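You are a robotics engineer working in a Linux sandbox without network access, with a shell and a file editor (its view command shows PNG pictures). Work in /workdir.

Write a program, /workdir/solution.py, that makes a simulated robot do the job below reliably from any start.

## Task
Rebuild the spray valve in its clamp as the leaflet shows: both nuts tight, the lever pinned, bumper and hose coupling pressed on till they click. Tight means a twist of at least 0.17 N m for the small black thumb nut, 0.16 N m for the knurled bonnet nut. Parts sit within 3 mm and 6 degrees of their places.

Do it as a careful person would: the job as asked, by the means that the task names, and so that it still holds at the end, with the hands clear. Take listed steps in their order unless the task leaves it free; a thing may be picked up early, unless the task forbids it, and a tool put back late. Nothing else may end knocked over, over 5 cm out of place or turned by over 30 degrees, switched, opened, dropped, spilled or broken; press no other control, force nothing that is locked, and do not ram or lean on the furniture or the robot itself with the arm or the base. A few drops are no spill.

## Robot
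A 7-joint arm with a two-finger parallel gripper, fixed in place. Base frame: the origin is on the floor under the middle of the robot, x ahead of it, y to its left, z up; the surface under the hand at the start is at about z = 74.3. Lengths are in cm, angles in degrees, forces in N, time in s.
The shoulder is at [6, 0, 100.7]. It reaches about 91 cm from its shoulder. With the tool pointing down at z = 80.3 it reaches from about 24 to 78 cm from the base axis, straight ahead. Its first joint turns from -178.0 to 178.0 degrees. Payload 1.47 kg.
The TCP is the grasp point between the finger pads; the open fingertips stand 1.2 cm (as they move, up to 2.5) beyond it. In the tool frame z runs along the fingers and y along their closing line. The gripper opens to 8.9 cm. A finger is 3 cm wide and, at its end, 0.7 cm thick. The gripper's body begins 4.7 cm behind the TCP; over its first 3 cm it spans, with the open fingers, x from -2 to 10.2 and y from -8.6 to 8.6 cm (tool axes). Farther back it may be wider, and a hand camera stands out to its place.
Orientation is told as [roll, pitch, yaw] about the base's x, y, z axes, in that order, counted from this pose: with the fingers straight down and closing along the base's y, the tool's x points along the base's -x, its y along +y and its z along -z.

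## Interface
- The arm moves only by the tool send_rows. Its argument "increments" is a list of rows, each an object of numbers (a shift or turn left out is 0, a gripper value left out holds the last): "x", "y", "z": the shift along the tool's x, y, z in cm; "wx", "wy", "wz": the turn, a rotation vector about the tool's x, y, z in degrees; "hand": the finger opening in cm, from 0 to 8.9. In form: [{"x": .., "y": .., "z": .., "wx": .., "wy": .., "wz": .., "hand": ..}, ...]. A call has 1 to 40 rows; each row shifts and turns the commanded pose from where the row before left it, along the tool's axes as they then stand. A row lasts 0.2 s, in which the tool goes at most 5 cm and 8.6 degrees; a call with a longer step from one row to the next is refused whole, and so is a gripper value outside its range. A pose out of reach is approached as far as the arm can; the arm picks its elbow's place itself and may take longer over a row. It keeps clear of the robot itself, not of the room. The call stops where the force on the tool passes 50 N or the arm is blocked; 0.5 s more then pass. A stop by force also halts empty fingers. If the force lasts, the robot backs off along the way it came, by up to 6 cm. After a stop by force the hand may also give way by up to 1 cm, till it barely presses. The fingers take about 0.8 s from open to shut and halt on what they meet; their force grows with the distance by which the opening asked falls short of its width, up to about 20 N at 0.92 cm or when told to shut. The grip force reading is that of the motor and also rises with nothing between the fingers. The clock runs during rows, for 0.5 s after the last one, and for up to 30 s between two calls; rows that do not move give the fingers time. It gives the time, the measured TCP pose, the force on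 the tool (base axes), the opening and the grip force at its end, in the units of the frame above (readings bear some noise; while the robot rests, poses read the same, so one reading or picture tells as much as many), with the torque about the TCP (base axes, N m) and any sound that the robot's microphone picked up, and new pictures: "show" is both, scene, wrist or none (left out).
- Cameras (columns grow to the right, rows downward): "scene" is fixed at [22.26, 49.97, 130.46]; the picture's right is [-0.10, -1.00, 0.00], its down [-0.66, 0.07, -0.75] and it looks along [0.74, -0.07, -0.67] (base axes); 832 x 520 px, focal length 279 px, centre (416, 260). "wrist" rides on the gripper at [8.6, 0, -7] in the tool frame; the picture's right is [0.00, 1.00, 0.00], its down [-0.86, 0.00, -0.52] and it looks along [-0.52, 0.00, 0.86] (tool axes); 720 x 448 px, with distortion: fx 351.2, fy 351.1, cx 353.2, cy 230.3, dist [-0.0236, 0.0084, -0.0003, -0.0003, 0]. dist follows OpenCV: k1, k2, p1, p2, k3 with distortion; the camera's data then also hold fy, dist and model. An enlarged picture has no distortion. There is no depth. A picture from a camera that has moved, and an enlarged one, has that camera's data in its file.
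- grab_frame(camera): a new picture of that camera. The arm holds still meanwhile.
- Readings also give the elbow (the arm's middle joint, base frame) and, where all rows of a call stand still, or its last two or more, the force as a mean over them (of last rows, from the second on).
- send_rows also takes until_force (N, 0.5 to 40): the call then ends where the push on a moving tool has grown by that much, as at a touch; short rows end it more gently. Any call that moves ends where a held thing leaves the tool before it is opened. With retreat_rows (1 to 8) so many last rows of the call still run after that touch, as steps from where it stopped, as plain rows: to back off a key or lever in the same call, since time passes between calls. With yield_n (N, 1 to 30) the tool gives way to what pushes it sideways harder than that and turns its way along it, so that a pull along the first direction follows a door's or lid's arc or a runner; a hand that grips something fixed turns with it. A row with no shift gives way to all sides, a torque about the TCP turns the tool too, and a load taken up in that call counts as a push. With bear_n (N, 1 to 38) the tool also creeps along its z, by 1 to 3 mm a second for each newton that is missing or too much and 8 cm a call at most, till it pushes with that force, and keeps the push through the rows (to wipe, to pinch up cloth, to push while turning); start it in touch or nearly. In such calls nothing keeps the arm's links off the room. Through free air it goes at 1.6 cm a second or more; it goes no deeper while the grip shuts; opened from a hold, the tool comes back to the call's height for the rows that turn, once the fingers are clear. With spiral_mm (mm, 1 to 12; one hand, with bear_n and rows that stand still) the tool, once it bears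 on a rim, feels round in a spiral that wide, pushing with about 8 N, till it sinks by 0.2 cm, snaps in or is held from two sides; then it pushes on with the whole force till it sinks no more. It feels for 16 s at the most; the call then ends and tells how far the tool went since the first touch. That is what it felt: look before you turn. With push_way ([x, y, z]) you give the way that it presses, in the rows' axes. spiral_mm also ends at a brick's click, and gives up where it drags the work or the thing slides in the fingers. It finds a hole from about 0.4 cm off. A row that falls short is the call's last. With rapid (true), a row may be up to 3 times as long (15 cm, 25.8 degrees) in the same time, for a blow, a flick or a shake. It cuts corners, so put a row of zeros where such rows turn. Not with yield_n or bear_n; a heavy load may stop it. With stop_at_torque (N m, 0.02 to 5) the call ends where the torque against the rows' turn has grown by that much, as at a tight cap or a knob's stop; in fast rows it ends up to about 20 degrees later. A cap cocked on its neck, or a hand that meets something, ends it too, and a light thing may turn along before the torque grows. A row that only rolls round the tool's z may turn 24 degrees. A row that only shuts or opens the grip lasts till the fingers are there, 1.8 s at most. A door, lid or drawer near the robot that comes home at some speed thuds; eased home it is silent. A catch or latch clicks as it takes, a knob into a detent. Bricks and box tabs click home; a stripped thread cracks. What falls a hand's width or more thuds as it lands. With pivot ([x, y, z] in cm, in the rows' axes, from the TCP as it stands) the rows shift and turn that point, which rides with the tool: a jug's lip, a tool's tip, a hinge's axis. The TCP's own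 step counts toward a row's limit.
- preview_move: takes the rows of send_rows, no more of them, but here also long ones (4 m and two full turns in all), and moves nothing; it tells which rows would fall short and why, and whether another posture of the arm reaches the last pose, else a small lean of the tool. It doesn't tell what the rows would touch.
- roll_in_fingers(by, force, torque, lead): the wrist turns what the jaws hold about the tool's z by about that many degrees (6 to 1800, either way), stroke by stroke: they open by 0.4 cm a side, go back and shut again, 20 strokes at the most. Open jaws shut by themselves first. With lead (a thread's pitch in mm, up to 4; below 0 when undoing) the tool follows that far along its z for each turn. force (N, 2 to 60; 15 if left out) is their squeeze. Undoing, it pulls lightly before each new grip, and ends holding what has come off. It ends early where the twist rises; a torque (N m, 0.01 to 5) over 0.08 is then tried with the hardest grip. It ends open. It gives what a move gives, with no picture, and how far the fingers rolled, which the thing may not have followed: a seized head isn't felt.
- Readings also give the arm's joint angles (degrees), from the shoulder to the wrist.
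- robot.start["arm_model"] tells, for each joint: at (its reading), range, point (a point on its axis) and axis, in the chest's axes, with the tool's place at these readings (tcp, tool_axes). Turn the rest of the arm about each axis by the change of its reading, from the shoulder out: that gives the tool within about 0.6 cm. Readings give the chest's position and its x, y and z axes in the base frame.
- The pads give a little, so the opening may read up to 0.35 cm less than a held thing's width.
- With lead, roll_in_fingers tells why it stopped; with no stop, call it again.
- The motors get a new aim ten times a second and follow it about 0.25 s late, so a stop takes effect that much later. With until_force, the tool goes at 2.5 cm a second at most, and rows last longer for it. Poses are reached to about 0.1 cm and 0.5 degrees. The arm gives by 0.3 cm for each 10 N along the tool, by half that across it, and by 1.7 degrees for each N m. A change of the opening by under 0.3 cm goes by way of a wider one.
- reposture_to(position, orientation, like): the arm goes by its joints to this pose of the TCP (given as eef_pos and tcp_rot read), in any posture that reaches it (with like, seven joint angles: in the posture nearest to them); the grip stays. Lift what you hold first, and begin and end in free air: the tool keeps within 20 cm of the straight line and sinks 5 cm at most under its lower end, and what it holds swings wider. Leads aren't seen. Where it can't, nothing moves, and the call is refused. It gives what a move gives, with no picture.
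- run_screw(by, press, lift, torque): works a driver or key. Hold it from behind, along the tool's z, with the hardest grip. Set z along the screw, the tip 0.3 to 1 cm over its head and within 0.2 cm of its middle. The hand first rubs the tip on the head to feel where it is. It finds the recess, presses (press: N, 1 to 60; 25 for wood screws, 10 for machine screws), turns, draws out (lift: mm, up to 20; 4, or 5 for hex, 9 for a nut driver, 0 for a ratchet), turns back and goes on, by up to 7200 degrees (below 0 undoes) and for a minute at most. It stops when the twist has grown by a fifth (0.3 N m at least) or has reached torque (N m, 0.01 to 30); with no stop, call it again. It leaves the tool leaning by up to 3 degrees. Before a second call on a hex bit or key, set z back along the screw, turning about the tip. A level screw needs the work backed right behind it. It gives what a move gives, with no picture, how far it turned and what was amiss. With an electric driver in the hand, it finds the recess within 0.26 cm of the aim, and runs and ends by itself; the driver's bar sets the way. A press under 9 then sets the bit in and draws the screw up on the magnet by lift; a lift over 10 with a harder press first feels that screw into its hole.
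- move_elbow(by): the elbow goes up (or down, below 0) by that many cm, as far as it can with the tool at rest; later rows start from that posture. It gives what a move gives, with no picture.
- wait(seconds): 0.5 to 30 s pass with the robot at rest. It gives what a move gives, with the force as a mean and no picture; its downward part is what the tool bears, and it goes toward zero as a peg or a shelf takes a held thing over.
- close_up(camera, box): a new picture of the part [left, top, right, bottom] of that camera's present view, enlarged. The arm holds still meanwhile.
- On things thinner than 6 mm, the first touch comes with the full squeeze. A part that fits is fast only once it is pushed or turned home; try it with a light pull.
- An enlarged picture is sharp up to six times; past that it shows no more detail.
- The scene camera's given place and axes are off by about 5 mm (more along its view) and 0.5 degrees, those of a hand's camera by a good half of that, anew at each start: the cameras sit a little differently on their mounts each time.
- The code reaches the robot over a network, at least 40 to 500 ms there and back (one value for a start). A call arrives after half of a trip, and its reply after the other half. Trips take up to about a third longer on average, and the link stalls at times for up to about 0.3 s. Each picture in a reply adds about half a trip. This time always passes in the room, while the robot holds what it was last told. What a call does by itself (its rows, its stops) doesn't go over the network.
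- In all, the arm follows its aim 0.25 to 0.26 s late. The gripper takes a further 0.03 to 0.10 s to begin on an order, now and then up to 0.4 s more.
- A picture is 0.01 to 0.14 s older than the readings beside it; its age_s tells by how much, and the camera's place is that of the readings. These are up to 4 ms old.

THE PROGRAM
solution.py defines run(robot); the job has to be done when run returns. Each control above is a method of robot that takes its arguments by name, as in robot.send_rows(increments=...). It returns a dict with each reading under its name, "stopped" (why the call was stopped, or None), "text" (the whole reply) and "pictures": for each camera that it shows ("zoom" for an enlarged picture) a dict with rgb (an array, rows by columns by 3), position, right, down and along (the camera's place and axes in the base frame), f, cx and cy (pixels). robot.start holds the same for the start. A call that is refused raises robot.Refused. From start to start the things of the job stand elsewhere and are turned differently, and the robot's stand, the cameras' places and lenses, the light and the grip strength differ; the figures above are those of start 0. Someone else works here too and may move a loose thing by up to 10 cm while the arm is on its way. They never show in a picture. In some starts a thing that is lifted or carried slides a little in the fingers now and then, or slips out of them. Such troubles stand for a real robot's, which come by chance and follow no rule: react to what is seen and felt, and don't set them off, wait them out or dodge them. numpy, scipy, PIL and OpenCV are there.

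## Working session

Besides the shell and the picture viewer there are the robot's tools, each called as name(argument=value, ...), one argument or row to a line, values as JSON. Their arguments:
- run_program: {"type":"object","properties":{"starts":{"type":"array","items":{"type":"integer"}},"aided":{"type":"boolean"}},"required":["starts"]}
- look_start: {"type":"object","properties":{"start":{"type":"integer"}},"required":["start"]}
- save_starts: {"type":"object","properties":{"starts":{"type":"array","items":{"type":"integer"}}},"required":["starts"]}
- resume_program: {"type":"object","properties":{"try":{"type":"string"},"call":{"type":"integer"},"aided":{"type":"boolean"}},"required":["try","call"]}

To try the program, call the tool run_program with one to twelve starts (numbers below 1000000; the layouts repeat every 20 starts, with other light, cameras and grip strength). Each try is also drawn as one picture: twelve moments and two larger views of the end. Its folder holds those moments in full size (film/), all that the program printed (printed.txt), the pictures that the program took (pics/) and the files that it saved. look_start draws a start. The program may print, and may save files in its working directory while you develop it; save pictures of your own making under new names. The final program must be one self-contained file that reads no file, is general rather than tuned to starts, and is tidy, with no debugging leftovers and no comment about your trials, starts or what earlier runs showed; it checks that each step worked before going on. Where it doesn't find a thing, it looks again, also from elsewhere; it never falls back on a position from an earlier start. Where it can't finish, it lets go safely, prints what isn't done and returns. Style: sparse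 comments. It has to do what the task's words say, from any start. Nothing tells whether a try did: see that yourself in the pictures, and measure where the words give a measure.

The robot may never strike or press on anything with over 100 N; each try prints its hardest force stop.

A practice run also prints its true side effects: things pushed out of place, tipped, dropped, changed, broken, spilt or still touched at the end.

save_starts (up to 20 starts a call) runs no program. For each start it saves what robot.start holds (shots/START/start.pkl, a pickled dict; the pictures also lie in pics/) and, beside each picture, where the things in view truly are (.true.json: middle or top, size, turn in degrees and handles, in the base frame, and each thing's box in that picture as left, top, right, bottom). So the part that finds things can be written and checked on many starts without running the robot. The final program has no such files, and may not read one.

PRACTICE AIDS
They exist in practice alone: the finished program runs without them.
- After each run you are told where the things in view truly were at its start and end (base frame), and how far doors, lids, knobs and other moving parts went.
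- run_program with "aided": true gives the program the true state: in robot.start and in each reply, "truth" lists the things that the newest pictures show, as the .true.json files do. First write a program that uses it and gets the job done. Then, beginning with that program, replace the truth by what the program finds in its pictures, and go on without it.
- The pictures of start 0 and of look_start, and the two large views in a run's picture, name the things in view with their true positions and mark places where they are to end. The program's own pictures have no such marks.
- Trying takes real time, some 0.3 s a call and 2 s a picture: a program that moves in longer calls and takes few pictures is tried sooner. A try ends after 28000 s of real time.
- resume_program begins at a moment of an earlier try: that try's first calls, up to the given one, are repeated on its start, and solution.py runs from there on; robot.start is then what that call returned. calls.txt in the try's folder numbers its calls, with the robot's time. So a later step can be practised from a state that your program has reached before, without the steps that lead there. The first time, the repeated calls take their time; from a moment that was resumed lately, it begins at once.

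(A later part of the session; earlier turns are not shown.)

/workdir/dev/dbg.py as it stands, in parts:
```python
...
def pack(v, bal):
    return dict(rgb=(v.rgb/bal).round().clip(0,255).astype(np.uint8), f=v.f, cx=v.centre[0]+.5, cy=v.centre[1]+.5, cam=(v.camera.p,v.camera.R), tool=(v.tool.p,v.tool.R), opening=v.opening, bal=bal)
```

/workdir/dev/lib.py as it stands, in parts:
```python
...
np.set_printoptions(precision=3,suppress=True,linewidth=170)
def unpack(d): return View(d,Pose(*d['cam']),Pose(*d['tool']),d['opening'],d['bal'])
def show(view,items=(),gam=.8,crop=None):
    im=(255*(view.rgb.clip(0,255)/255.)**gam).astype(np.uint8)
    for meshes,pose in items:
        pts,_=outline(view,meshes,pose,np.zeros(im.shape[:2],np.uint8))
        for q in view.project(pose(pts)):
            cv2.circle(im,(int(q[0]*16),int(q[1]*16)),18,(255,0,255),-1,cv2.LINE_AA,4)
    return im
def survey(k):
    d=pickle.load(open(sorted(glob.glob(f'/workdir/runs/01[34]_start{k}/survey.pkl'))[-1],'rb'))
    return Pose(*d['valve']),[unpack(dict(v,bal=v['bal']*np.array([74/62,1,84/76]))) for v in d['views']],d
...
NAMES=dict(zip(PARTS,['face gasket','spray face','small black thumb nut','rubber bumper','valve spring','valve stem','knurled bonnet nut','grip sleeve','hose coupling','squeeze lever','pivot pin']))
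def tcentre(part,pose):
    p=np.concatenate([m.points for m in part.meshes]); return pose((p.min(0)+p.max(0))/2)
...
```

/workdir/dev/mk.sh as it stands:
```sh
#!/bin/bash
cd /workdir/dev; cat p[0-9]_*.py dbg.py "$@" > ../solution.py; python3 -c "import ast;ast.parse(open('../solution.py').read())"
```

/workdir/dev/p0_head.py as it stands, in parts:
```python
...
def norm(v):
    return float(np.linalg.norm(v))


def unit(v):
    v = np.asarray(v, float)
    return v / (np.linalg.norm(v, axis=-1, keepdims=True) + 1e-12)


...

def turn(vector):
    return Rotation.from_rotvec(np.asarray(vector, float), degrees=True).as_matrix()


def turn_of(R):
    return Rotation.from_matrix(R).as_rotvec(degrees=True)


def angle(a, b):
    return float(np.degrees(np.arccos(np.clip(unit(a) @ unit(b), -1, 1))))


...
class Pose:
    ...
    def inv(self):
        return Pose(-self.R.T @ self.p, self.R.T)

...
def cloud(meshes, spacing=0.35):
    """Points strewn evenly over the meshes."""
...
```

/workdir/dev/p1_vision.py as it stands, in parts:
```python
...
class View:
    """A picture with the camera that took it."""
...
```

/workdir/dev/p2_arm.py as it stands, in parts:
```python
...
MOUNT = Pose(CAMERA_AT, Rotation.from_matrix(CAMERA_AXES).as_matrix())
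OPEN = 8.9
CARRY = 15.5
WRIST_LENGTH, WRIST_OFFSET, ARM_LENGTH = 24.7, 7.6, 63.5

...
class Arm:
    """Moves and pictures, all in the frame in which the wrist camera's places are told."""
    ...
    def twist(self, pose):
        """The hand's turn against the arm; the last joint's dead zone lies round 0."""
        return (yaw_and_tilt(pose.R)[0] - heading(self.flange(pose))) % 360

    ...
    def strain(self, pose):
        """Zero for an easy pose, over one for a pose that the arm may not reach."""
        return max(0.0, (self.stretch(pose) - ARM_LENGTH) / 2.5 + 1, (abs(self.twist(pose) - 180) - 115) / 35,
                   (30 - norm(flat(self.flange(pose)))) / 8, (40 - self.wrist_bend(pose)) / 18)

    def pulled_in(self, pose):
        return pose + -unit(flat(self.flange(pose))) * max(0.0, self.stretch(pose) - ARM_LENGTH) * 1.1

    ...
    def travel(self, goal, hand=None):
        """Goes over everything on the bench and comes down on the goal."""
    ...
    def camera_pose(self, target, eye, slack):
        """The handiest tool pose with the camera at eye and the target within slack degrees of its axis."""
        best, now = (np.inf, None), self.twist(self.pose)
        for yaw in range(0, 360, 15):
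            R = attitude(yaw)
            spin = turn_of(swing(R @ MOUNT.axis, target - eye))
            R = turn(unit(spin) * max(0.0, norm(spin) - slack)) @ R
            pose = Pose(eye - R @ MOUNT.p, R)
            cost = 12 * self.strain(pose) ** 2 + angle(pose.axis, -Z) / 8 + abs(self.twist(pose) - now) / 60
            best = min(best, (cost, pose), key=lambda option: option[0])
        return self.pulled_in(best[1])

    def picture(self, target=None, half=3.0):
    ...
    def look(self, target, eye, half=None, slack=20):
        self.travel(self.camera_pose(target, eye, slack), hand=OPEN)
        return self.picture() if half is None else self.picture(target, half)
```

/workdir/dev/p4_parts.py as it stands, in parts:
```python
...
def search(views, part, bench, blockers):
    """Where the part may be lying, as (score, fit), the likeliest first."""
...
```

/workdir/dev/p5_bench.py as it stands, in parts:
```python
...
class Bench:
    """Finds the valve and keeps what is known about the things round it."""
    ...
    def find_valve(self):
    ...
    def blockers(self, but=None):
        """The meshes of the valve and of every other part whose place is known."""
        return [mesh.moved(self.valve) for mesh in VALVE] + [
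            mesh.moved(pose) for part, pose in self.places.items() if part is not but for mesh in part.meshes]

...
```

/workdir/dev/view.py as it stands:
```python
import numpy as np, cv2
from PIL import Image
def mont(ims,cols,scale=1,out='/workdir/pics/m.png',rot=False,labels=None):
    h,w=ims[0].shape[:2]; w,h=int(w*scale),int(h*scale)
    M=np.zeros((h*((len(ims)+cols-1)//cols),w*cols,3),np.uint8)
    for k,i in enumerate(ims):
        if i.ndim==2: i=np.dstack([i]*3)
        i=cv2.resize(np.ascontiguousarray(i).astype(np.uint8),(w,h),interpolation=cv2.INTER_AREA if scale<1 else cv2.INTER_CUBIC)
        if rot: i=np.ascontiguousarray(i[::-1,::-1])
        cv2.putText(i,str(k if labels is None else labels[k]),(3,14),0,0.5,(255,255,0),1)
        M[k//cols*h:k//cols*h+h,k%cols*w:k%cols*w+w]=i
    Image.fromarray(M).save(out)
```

View /workdir/pics/m.png

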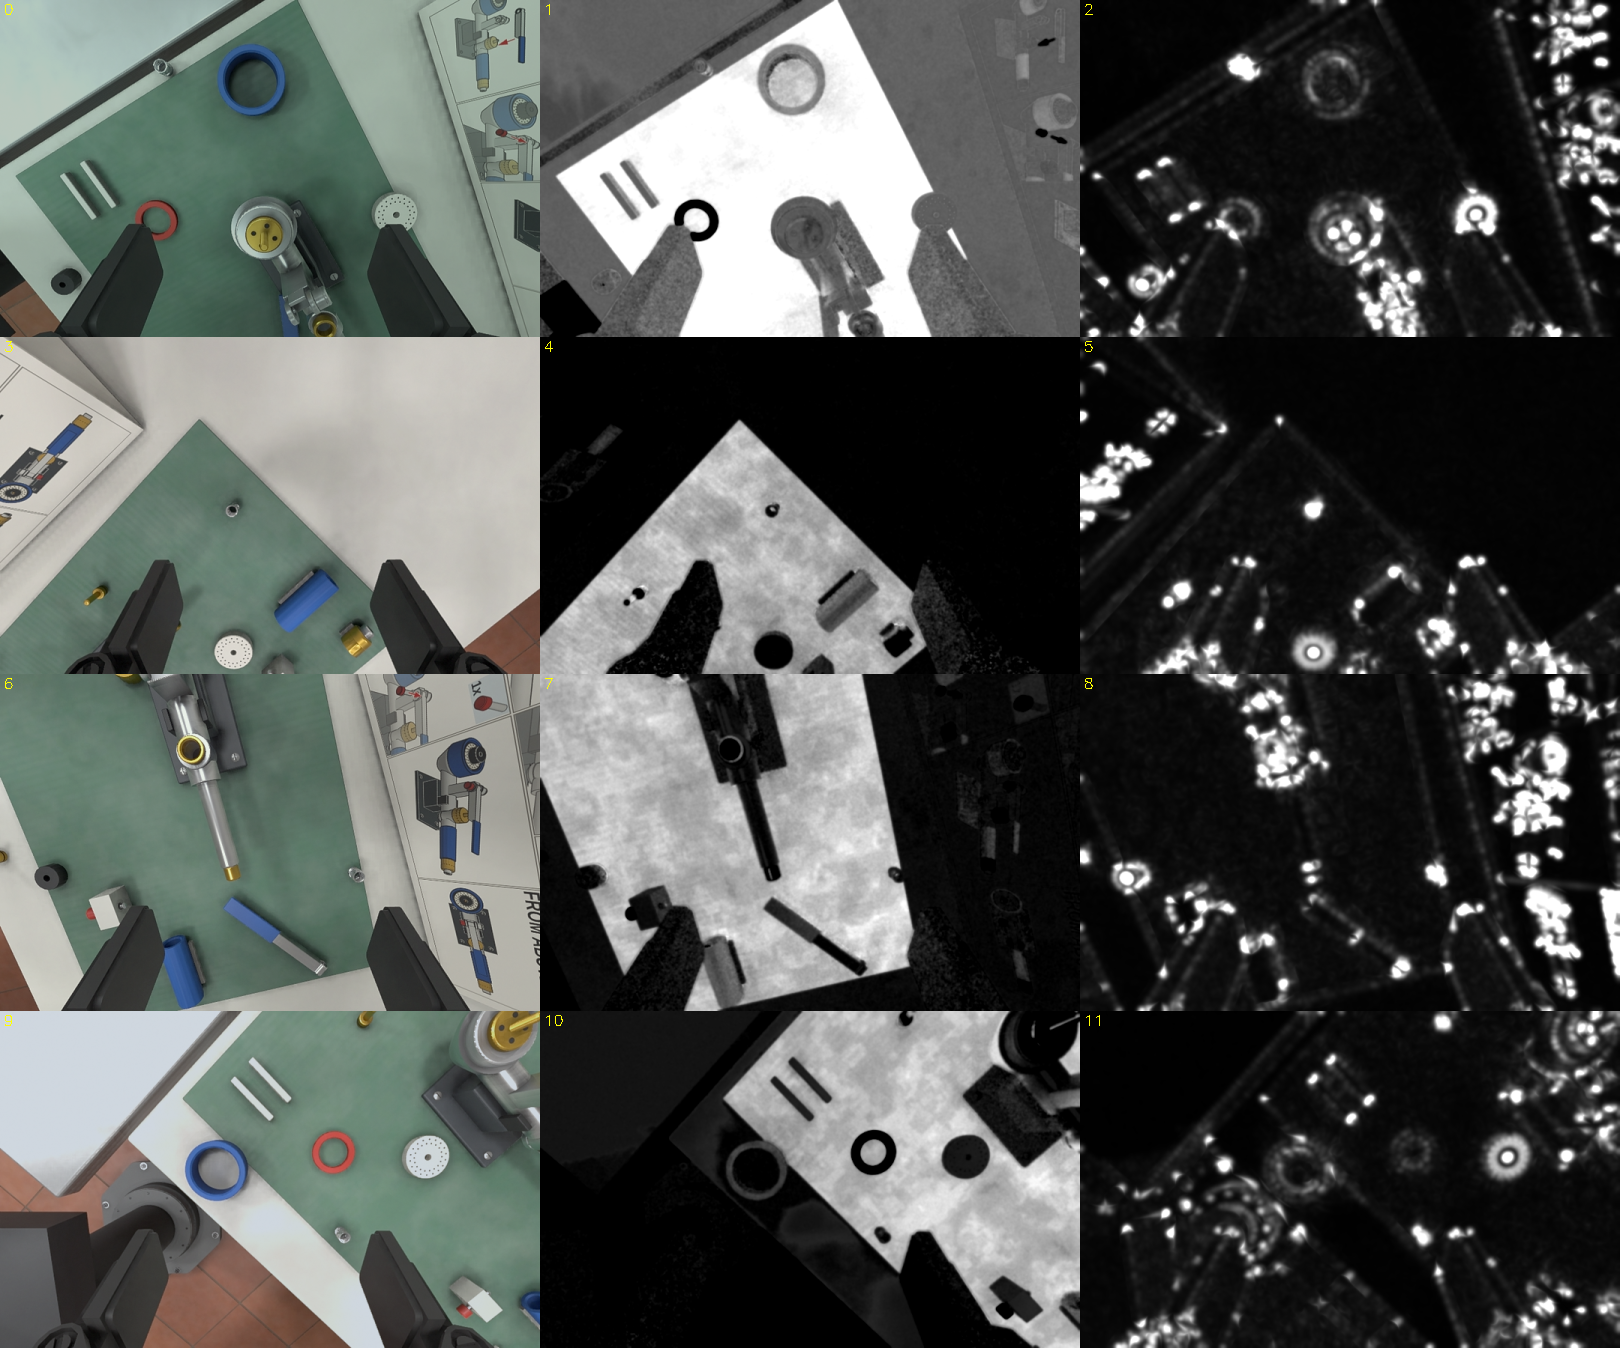

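```bash
cd /workdir/dev; python3 - <<'E'
s=open('p5_bench.py').read().rstrip()+'''

    def obstacles(self, but=None):
        return np.concatenate([self.valve(VALVE_POINTS), self.fixtures]
                              + [pose(part.points) for part, pose in self.places.items() if part is not but])

    def eyes(self, part, pose):
        """Two camera places, well apart, from which the part is in plain sight."""
        middle, points = pose(part.centre), pose(cloud(part.shown, 0.5))
        obstacles = self.obstacles(part)
        obstacles = obstacles[np.linalg.norm(obstacles - middle, axis=1) < 16]
        options = []
        for bearing in range(0, 360, 30):
            for slant in (18, 32):
                way = turn(Z * bearing) @ turn(Y * slant) @ Z
                eye = middle + way * (self.valve.p[2] + 23 - middle[2]) / way[2]
                ahead = obstacles[(obstacles - middle) @ way > 0.4]
                gaps = cKDTree(unit(ahead - eye)).query(unit(points - eye))[0] if len(ahead) else np.ones(1)
                tool = self.arm.camera_pose(middle, eye, 20)
                cost = 6 * (gaps < 0.02).mean() + self.arm.effort(tool) / 8 + 3 * (not self.clears_leaflet(tool))
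                options.append((cost, way, eye))
        pairs = [(a[0] + b[0] + max(0.0, 45 - angle(a[1], b[1])) / 12, a[2], b[2])
                 for a in options for b in options if a[0] <= b[0]]
        return min(pairs, key=lambda pair: pair[0])[1:]

    def clears_leaflet(self, tool):
        q = (self.valve.inv() @ tool)(HAND_CORNERS)
        return bool((q[:, 1] < self.mat[1, 1] + 4.5 + 0.65 * q[:, 2]).all())

    def inspect(self, part, guess):
        """The part's pose from two close views of where it should be, or None."""
        middle, views = guess(part.centre), []
        half = np.linalg.norm(part.points - part.centre, axis=1).max() * 0.8 + 1.6
        for eye in self.eyes(part, guess):
            views.append(self.arm.look(middle, eye, half))
        self.close_views = views
        found = search(views, part, self, self.blockers(part))
        return found[0] if found else None


'''
open('p5_bench.py','w').write(s)
s=open('p2_arm.py').read()
s=s.replace('''        best, now = (np.inf, None), self.twist(self.pose)
        for yaw in range(0, 360, 15):
''','''        poses = []
        for yaw in range(0, 360, 20):
''').replace('''            pose = Pose(eye - R @ MOUNT.p, R)
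            cost = 12 * self.strain(pose) ** 2 + angle(pose.axis, -Z) / 8 + abs(self.twist(pose) - now) / 60
            best = min(best, (cost, pose), key=lambda option: option[0])
        return self.pulled_in(best[1])
''','''            poses.append(Pose(eye - R @ MOUNT.p, R))
        return min(poses, key=self.effort)

    def effort(self, pose):
        return (12 * self.strain(pose) ** 2 + angle(pose.axis, -Z) / 8
                + abs(self.twist(pose) - self.twist(self.pose)) / 60)
''').replace("self.travel(self.camera_pose(target, eye, slack), hand=OPEN)","self.travel(self.pulled_in(self.camera_pose(target, eye, slack)), hand=OPEN)")
s=s.replace('''WRIST_LENGTH, WRIST''','''HAND_CORNERS = np.array([(x, side * y, z) for side in (-1, 1) for x, y, z in (
    (1.5, 5.2, 2.5), (-1.5, 5.2, 2.5), (2, 8.6, -5), (-2, 8.6, -5), (10.8, 4.6, -6), (10.8, 4.6, -10), (-5.7, 1.8, -7),
    (5, 5, -25), (-5, 5, -25))])
WRIST_LENGTH, WRIST''',1)
open('p2_arm.py','w').write(s)
s=open('p0_head.py').read()
s=s.replace('''def turn(vector):
    return Rotation.from_rotvec(np.asarray(vector, float), degrees=True).as_matrix()


def turn_of(R):
    return Rotation.from_matrix(R).as_rotvec(degrees=True)
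''','''def turn(vector):
    return cv2.Rodrigues(np.radians(np.asarray(vector, float)))[0]


def turn_of(R):
    return np.degrees(cv2.Rodrigues(R)[0][:, 0])
''')
open('p0_head.py','w').write(s)
s=open('dbg.py').read()
s=s.replace("rgb=(v.rgb/bal).round().clip(0,255).astype(np.uint8)","png=cv2.imencode('.png',(v.rgb/bal).round().clip(0,255).astype(np.uint8))[1].tobytes(), distance=v.f/v.density")
open('dbg.py','w').write(s)
s=open('lib.py').read()
s=s.replace("def unpack(d): return View(d,Pose(*d['cam']),Pose(*d['tool']),d['opening'],d['bal'])","""def unpack(d):
    if 'png' in d: d=dict(d,rgb=cv2.imdecode(np.frombuffer(d['png'],np.uint8),1))
    return View(d,Pose(*d['cam']),Pose(*d['tool']),d['opening'],d['bal'],d.get('distance',28))""")
open('lib.py','w').write(s)
E
cat > d2.py <<'E'
def run(robot):
    arm=Arm(robot); b=Bench(arm); out={}
    try:
        b.find_valve(); FRAME[0]=b.valve; b.survey()
        out['state']=dict(valve=(b.valve.p,b.valve.R),mat=b.mat,front=b.front,fix=b.fixtures,places={p.name:(q.p,q.R) for p,q in b.places.items()},views=[pack(v,arm.balance) for v in b.views])
        for part in PARTS:
            if part not in b.places: print('no',part.name); continue
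            try:
                r=b.inspect(part,b.places[part])
                out[part.name]=[pack(v,arm.balance) for v in b.close_views]
            except Trouble as e: print(part.name,e)
    finally:
        out['truth']=TRUTH
        pickle.dump(out,open('close.pkl','wb'))
E
python3 - <<'E'
import cv2,numpy as np
from scipy.spatial.transform import Rotation as Ro
for v in ([1e-7,0,2e-7],[1e-5,2e-5,0],[1e-3,0,0],[3.14159,0,0],[0,2.2214,2.2214]):
    R=Ro.from_rotvec(v).as_matrix(); print(v,cv2.Rodrigues(R)[0].ravel())
E
./mk.sh d2.py
```

```text
[1e-07, 0, 2e-07] [0. 0. 0.]
[1e-05, 2e-05, 0] [1.00000004e-05 2.00000008e-05 0.00000000e+00]
[0.001, 0, 0] [0.001 0.    0.   ]
[3.14159, 0, 0] [3.14159000e+00 4.16822774e-06 4.16822774e-06]
[0, 2.2214, 2.2214] [0.     2.2214 2.2214]
```

run_program(
  starts=[6,8,9,12,13,15],
  aided=true,
)

```text
start 6: the program ran to its end; ended at 161 s after 76 calls; force stops 0; side effects: none; picture: runs/015_start6/film.png
truly, at the start (base frame, cm): face gasket middle [46.7, -8.4, 74.5], turned -73.0 degrees; spray face middle [67.8, -19.6, 74.7], turned 119.0 degrees; valve spring middle [55.6, 3.3, 74.9], turned 146.0 degrees; valve stem middle [32.6, -39.2, 75.4], turned 161.0 degrees; grip sleeve middle [48.4, -42.0, 75.6], turned 0.0 degrees; squeeze lever middle [51.7, -27.6, 74.9], turned 67.0 degrees; pivot pin middle [43.6, -33.5, 76.1], turned -90.0 degrees; small black thumb nut middle [34.5, -9.3, 74.6], turned -19.0 degrees; rubber bumper middle [61.8, -1.8, 75.5], turned 18.0 degrees; knurled bonnet nut middle [52.4, -58.5, 74.7], turned 127.0 degrees; hose coupling middle [41.0, -42.9, 75.5], turned 180.0 degrees
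truly, at the end (base frame, cm): face gasket middle [46.7, -8.4, 74.5], turned -73.0 degrees; spray face middle [67.8, -19.6, 74.7], turned 119.0 degrees; valve spring middle [55.6, 3.3, 74.9], turned 146.0 degrees; valve stem middle [32.6, -39.2, 75.4], turned 161.0 degrees; grip sleeve middle [48.4, -42.0, 75.6], turned 0.0 degrees; squeeze lever middle [51.7, -27.6, 74.9], turned 67.0 degrees; pivot pin middle [43.6, -33.5, 76.1], turned -90.0 degrees; small black thumb nut middle [34.5, -9.3, 74.6], turned -19.0 degrees; rubber bumper middle [61.8, -1.8, 75.5], turned 18.0 degrees; knurled bonnet nut middle [52.4, -58.5, 74.7], turned 127.0 degrees; hose coupling middle [41.0, -42.9, 75.5], turned 180.0 degrees

start 8: the program ran to its end; ended at 179 s after 79 calls; force stops 0; side effects: none; picture: runs/015_start8/film.png
truly, at the start (base frame, cm): face gasket middle [40.5, 39.9, 74.5], turned -18.0 degrees; spray face middle [66.1, 43.4, 74.7], turned -65.0 degrees; valve spring middle [28.1, 43.1, 74.9], turned -67.0 degrees; valve stem middle [56.9, 50.7, 75.7], turned 107.0 degrees; grip sleeve middle [67.4, 22.2, 75.6], turned 45.0 degrees; squeeze lever middle [55.4, 33.8, 74.9], turned -126.0 degrees; pivot pin middle [58.1, 24.8, 76.1], turned -45.0 degrees; small black thumb nut middle [49.1, 35.6, 74.9], turned 158.0 degrees; rubber bumper middle [43.0, 50.1, 75.5], turned 32.0 degrees; knurled bonnet nut middle [56.0, 16.3, 74.9], turned 58.0 degrees; hose coupling middle [62.9, 16.3, 75.5], turned -135.0 degrees
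truly, at the end (base frame, cm): face gasket middle [40.5, 39.9, 74.5], turned -18.0 degrees; spray face middle [66.1, 43.4, 74.7], turned -65.0 degrees; valve spring middle [28.1, 43.1, 74.9], turned -67.0 degrees; valve stem middle [56.9, 50.7, 75.7], turned 107.0 degrees; grip sleeve middle [67.4, 22.2, 75.6], turned 45.0 degrees; squeeze lever middle [55.4, 33.8, 74.9], turned -126.0 degrees; pivot pin middle [58.1, 24.8, 76.1], turned -45.0 degrees; small black thumb nut middle [49.1, 35.6, 74.9], turned 158.0 degrees; rubber bumper middle [43.0, 50.1, 75.5], turned 32.0 degrees; knurled bonnet nut middle [56.0, 16.3, 74.9], turned 58.0 degrees; hose coupling middle [62.9, 16.3, 75.5], turned -135.0 degrees

start 9: the program ran to its end; ended at 166 s after 76 calls; force stops 0; side effects: none; picture: runs/015_start9/film.png
truly, at the start (base frame, cm): face gasket middle [46.5, 33.2, 75.0], turned -51.0 degrees; spray face middle [41.5, 16.7, 74.4], turned 102.0 degrees; valve spring middle [55.7, 33.2, 75.2], turned 165.0 degrees; valve stem middle [67.0, 39.5, 75.7], turned -15.0 degrees; grip sleeve middle [74.5, 8.0, 75.6], turned 45.0 degrees; squeeze lever middle [85.3, 9.1, 74.6], turned 100.0 degrees; pivot pin middle [65.1, 10.6, 76.1], turned -45.0 degrees; small black thumb nut middle [58.0, 28.2, 74.9], turned 120.0 degrees; rubber bumper middle [69.4, 16.9, 75.5], turned -52.0 degrees; knurled bonnet nut middle [51.2, 40.8, 75.0], turned 33.0 degrees; hose coupling middle [69.9, 2.1, 75.5], turned -135.0 degrees
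truly, at the end (base frame, cm): face gasket middle [46.5, 33.2, 75.0], turned -51.0 degrees; spray face middle [41.5, 16.7, 74.4], turned 102.0 degrees; valve spring middle [55.7, 33.2, 75.2], turned 165.0 degrees; valve stem middle [67.0, 39.5, 75.7], turned -15.0 degrees; grip sleeve middle [74.5, 8.0, 75.6], turned 45.0 degrees; squeeze lever middle [85.3, 9.1, 74.6], turned 100.0 degrees; pivot pin middle [65.1, 10.6, 76.1], turned -45.0 degrees; small black thumb nut middle [58.0, 28.2, 74.9], turned 120.0 degrees; rubber bumper middle [69.4, 16.9, 75.5], turned -52.0 degrees; knurled bonnet nut middle [51.2, 40.8, 75.0], turned 33.0 degrees; hose coupling middle [69.9, 2.1, 75.5], turned -135.0 degrees

start 12: the program ran to its end; ended at 190 s after 79 calls; force stops 0; side effects: none; picture: runs/015_start12/film.png
truly, at the start (base frame, cm): face gasket middle [43.7, 42.5, 74.5], turned -35.0 degrees; spray face middle [49.9, 22.2, 74.7], turned -137.0 degrees; valve spring middle [52.9, 15.1, 74.9], turned -103.0 degrees; valve stem middle [50.2, 45.8, 75.7], turned 133.0 degrees; grip sleeve middle [67.4, 22.2, 75.6], turned 45.0 degrees; squeeze lever middle [66.3, 38.2, 74.9], turned 61.0 degrees; pivot pin middle [58.1, 24.8, 76.1], turned -45.0 degrees; small black thumb nut middle [26.4, 41.1, 74.6], turned 1.0 degrees; rubber bumper middle [54.6, 61.5, 75.5], turned 25.0 degrees; knurled bonnet nut middle [34.3, 32.7, 74.7], turned 166.0 degrees; hose coupling middle [62.9, 16.3, 75.5], turned -135.0 degrees
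truly, at the end (base frame, cm): face gasket middle [43.7, 42.5, 74.5], turned -35.0 degrees; spray face middle [49.9, 22.2, 74.7], turned -137.0 degrees; valve spring middle [52.9, 15.1, 74.9], turned -103.0 degrees; valve stem middle [50.2, 45.8, 75.7], turned 133.0 degrees; grip sleeve middle [67.4, 22.2, 75.6], turned 45.0 degrees; squeeze lever middle [66.3, 38.2, 74.9], turned 61.0 degrees; pivot pin middle [58.1, 24.8, 76.1], turned -45.0 degrees; small black thumb nut middle [26.4, 41.1, 74.6], turned 1.0 degrees; rubber bumper middle [54.6, 61.5, 75.5], turned 25.0 degrees; knurled bonnet nut middle [34.3, 32.7, 74.7], turned 166.0 degrees; hose coupling middle [62.9, 16.3, 75.5], turned -135.0 degrees

start 13: the program ran to its end; ended at 168 s after 79 calls; force stops 0; side effects: none; picture: runs/015_start13/film.png
truly, at the start (base frame, cm): face gasket middle [54.9, -12.2, 74.5], turned -75.0 degrees; spray face middle [54.3, -41.9, 74.7], turned -180.0 degrees; valve spring middle [65.4, -53.5, 75.2], turned 174.0 degrees; valve stem middle [69.2, -36.9, 75.7], turned 109.0 degrees; grip sleeve middle [53.4, -52.0, 75.6], turned 0.0 degrees; squeeze lever middle [54.6, -23.8, 74.9], turned 79.0 degrees; pivot pin middle [48.6, -43.5, 76.1], turned -90.0 degrees; small black thumb nut middle [73.4, -20.6, 74.9], turned 71.0 degrees; rubber bumper middle [40.3, -22.9, 75.4], turned -58.0 degrees; knurled bonnet nut middle [38.5, -32.5, 74.7], turned 8.0 degrees; hose coupling middle [46.0, -52.9, 75.5], turned 180.0 degrees
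truly, at the end (base frame, cm): face gasket middle [54.9, -12.2, 74.5], turned -75.0 degrees; spray face middle [54.3, -41.9, 74.7], turned -180.0 degrees; valve spring middle [65.4, -53.5, 75.2], turned 174.0 degrees; valve stem middle [69.2, -36.9, 75.7], turned 109.0 degrees; grip sleeve middle [53.4, -52.0, 75.6], turned 0.0 degrees; squeeze lever middle [54.6, -23.8, 74.9], turned 79.0 degrees; pivot pin middle [48.6, -43.5, 76.1], turned -90.0 degrees; small black thumb nut middle [73.4, -20.6, 74.9], turned 71.0 degrees; rubber bumper middle [40.3, -22.9, 75.4], turned -58.0 degrees; knurled bonnet nut middle [38.5, -32.5, 74.7], turned 8.0 degrees; hose coupling middle [46.0, -52.9, 75.5], turned 180.0 degrees
spray face the arm did not get there (None)

start 15: the program ran to its end; ended at 176 s after 82 calls; force stops 0; side effects: none; picture: runs/015_start15/film.png
truly, at the start (base frame, cm): face gasket middle [37.1, 40.3, 75.2], turned -43.0 degrees; spray face middle [65.5, 36.4, 74.7], turned 38.0 degrees; valve spring middle [44.8, 48.7, 75.2], turned 149.0 degrees; valve stem middle [42.5, 43.6, 75.7], turned -139.0 degrees; grip sleeve middle [67.4, 15.1, 75.6], turned 45.0 degrees; squeeze lever middle [66.5, 1.5, 74.6], turned -109.0 degrees; pivot pin middle [58.1, 17.7, 76.1], turned -45.0 degrees; small black thumb nut middle [51.2, 26.3, 74.9], turned 135.0 degrees; rubber bumper middle [47.0, 35.9, 75.5], turned -118.0 degrees; knurled bonnet nut middle [43.7, 18.8, 74.7], turned 90.0 degrees; hose coupling middle [62.9, 9.2, 75.5], turned -135.0 degrees
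truly, at the end (base frame, cm): face gasket middle [37.1, 40.3, 75.2], turned -43.0 degrees; spray face middle [65.5, 36.4, 74.7], turned 38.0 degrees; valve spring middle [44.8, 48.7, 75.2], turned 149.0 degrees; valve stem middle [42.5, 43.6, 75.7], turned -139.0 degrees; grip sleeve middle [67.4, 15.1, 75.6], turned 45.0 degrees; squeeze lever middle [66.5, 1.5, 74.6], turned -109.0 degrees; pivot pin middle [58.1, 17.7, 76.1], turned -45.0 degrees; small black thumb nut middle [51.2, 26.3, 74.9], turned 135.0 degrees; rubber bumper middle [47.0, 35.9, 75.5], turned -118.0 degrees; knurled bonnet nut middle [43.7, 18.8, 74.7], turned 90.0 degrees; hose coupling middle [62.9, 9.2, 75.5], turned -135.0 degrees
```

```bash
cd /workdir/dev; sed -n 33,42p ../runs/015_start13/log.txt | cut -c1-220; cat >> lib.py <<'E'
BYNAME={p.name:p for p in PARTS}
def restore(st,k=0):
    class Rb: start=pickle.load(open(f'/workdir/shots/{k%20}/start.pkl','rb'))
    b=Bench(Arm(Rb)); b.valve=Pose(*st['valve']); b.arm.level=b.valve.p[2]; b.mat,b.front,b.fixtures=st['mat'],st['front'],st['fix']
    b.places={BYNAME[n]:Pose(*q) for n,q in st['places'].items()}; b.views=[unpack(v) for v in st.get('views',[])]; return b
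E
cat > t3.py <<'E'
from lib import *
from multiprocessing import Pool
cv2.setNumThreads(1)
ix=[int(a) for a in sys.argv[1:]] or range(11)
def run(k):
    d=pickle.load(open(f'../runs/015_start{k}/close.pkl','rb')); b=restore(d['state'],k); out={}
    for i in ix:
        part=PARTS[i]
        if part.name not in d: continue
        vs=[unpack(v) for v in d[part.name]]; t=d['truth'][NAMES[part]]
        f=search(vs,part,b,b.blockers(part))
        if not f: out[i]=(f'{k} none',[show(v) for v in vs]); continue
        s,fit=f[0]; e=tcentre(part,fit.pose)-t['centre']
        out[i]=(f"{k}: s{s:.2f} q{fit.quality:.2f} L{fit.length:.0f} e{np.round(e*10).astype(int)} t{angle(fit.pose.axis,Z):.0f}/{t['tilt']:.0f}",[show(v,[(part.shown if part is not FACE else part.tail,fit.pose)]) for v in vs])
    return out
R=Pool(2).map(run,(6,8,9,12,13,15)); ims=[]
for i in ix:
    print(PARTS[i].name,' | '.join(r[i][0] for r in R if i in r))
    ims+=[im[:,100:620] for r in R if i in r for im in r[i][1]]
if len(ix)<4: mont(ims,6,.6)
E
OPENBLAS_NUM_THREADS=1 python3 t3.py; OPENBLAS_NUM_THREADS=1 python3 t3.py 4 6 >/dev/null
```

```text
33 52.6 send {3} [ 15.11 -22.69  16.48] -90.4 [21.3  0. ] F [-0.5  1.6  0.3] Mz -0.03 w 8.87 0.1 [-120, 7, 67, 129, 18, 37, -67]  {'mean force': [0.26, 0.19, -0.16]}
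34 close_up
35 56.0 send {13} [ -4.95 -22.33  16.39] -70.0 [19.9  7.1] F [-0.2 -0.2 -0.2] Mz -0.02 w 8.87 0.1 [-92, -35, 53, 149, 57, 58, -96]  {'mean force': [-0.11, 0.17, 0.01]}
36 close_up
37 77.4 send {12} [-4.83  0.6  15.86] -50.3 [-0.1  0.4] F [-0.  -0.3 -0.2] Mz -0.01 w 8.87 0.1 [-153, -43, 118, 90, 40, 72, -81]  {'mean force': [0.41, 0.07, 0.26]}
38 close_up
39 80.1 send {10} [-14.27 -15.41  16.18] -10.0 [0.5 0. ] F [-0.5  0.4  0.2] Mz -0.01 w 8.87 0.1 [-83, -19, 68, 134, 22, 54, -109]  {'mean force': [-0.55, 0.37, 0.21]}
40 close_up
41 84.9 send {15} [ 13.11 -12.1   15.89] -30.3 [-0.1  0.2] F [ 0.2 -1.5  0.1] Mz 0.01 w 8.87 0.0 [-169, -38, 117, 98, 36, 68, -122]  {'mean force': [0.29, -0.36, 0.2]}
42 close_up
gasket 6: s0.75 q0.67 L35 e[ 0  1 -1] t1/0 | 8: s0.83 q0.82 L44 e[-1  1  0] t0/0 | 9: s0.78 q0.83 L44 e[ 0  2 -2] t11/11 | 12: s0.83 q0.81 L44 e[1 0 0] t0/0 | 13: s0.80 q0.76 L40 e[-2  0 -1] t0/0 | 15: s0.69 q0.79 L42 e[ 0  1 -1] t19/19
spray face 6: s0.83 q1.00 L22 e[ 0  0 -1] t0/0 | 8: s0.93 q1.00 L22 e[-1  1 -1] t0/0 | 9: s0.74 q1.00 L22 e[ 0  1 -1] t0/0 | 12: s0.68 q0.93 L20 e[ 0  1 -1] t5/6 | 15: s0.87 q0.88 L19 e[ 1  2 -1] t0/0
thumb nut 6: s0.85 q0.79 L21 e[ 0  1 -2] t1/0 | 8: s0.85 q0.79 L21 e[-1  1 -1] t2/0 | 9: s0.80 q0.68 L18 e[ 1  1 -2] t4/0 | 12: s0.77 q0.69 L18 e[ 1  0 -2] t1/0 | 13: s0.76 q0.64 L17 e[-2  0 -2] t2/0 | 15: s0.78 q0.76 L20 e[ 0  2 -2] t2/0
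bumper 6: s0.82 q0.74 L52 e[ 0  1 -1] t0/0 | 8: s0.83 q0.76 L52 e[-1  0 -1] t0/0 | 9: s0.84 q0.79 L56 e[1 1 0] t0/0 | 12: s0.82 q0.75 L53 e[1 1 0] t0/0 | 13: s0.79 q0.77 L53 e[-1  1 -1] t4/4 | 15: s0.87 q0.85 L58 e[ 0  1 -1] t0/0
spring 6: s0.32 q0.22 L5 e[ -61 -362   -2] t6/0 | 8: s0.74 q0.56 L12 e[-1  0 -2] t2/0 | 9: s0.80 q0.68 L15 e[ 0  1 -2] t1/0 | 12: s0.78 q0.64 L14 e[ 1  0 -2] t1/0 | 13: s0.84 q0.77 L17 e[-1  1 -2] t2/0 | 15 none
stem 6: s0.82 q0.83 L19 e[ 0  1 -1] t1/0 | 8: s0.70 q0.69 L14 e[-2  0 -1] t1/0 | 9: s0.80 q0.76 L17 e[ 1  1 -1] t1/0 | 12: s0.78 q0.75 L17 e[ 1  0 -1] t1/0 | 13: s0.78 q0.76 L17 e[-1  1  0] t1/0 | 15: s0.81 q0.80 L19 e[ 0  2 -1] t0/0
bonnet nut 6: s0.60 q0.47 L13 e[ 0  1 -1] t12/0 | 8: s0.60 q0.42 L11 e[ 0  1 -2] t3/9 | 9: s0.61 q0.47 L13 e[ 1  2 -2] t3/0 | 12: s0.56 q0.39 L11 e[ 1  0 -2] t5/0 | 13: s0.56 q0.39 L11 e[-1  1 -2] t1/0 | 15: s0.58 q0.42 L11 e[ 0  1 -2] t4/0
sleeve 6: s0.76 q0.64 L31 e[-1  1 -1] t92/90 | 8: s0.73 q0.58 L28 e[-1  0 -1] t89/90 | 9: s0.75 q0.61 L29 e[0 1 0] t90/90 | 12: s0.75 q0.61 L30 e[ 1  0 -1] t89/90 | 13: s0.79 q0.67 L33 e[-2  1 -1] t92/90 | 15: s0.70 q0.52 L25 e[ 0  1 -1] t88/90
coupling 6: s0.71 q0.57 L14 e[-1  0 -1] t88/90 | 8: s0.72 q0.56 L14 e[-1  0  0] t90/90 | 9: s0.77 q0.64 L16 e[ 1  1 -1] t88/90 | 12: s0.70 q0.53 L13 e[ 1  0 -1] t93/90 | 13: s0.82 q0.72 L18 e[-2  0 -1] t88/90 | 15: s0.73 q0.62 L15 e[ 0  1 -1] t89/90
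lever 6: s0.78 q0.93 L20 e[ 0  1 -1] t3/0 | 8: s0.65 q0.70 L23 e[-1  0 -1] t5/0 | 9: s0.67 q0.81 L24 e[ 0  1 -2] t6/0 | 12: s0.92 q0.94 L28 e[ 1  0 -1] t3/0 | 13: s0.72 q0.73 L22 e[ 0 -1  4] t4/0 | 15: s0.75 q0.85 L26 e[ 1  1 -1] t10/0
pin 6: s0.79 q0.80 L10 e[-1  1 -2] t89/90 | 8: s0.69 q0.66 L8 e[-1  0 -1] t93/90 | 9: s0.46 q0.37 L4 e[  0 -18   0] t94/90 | 12: s0.70 q0.69 L8 e[ 0  0 -2] t90/90 | 13: s0.86 q0.91 L11 e[-2  0 -1] t91/90 | 15: s0.42 q0.27 L3 e[  2 -16   0] t93/90
```

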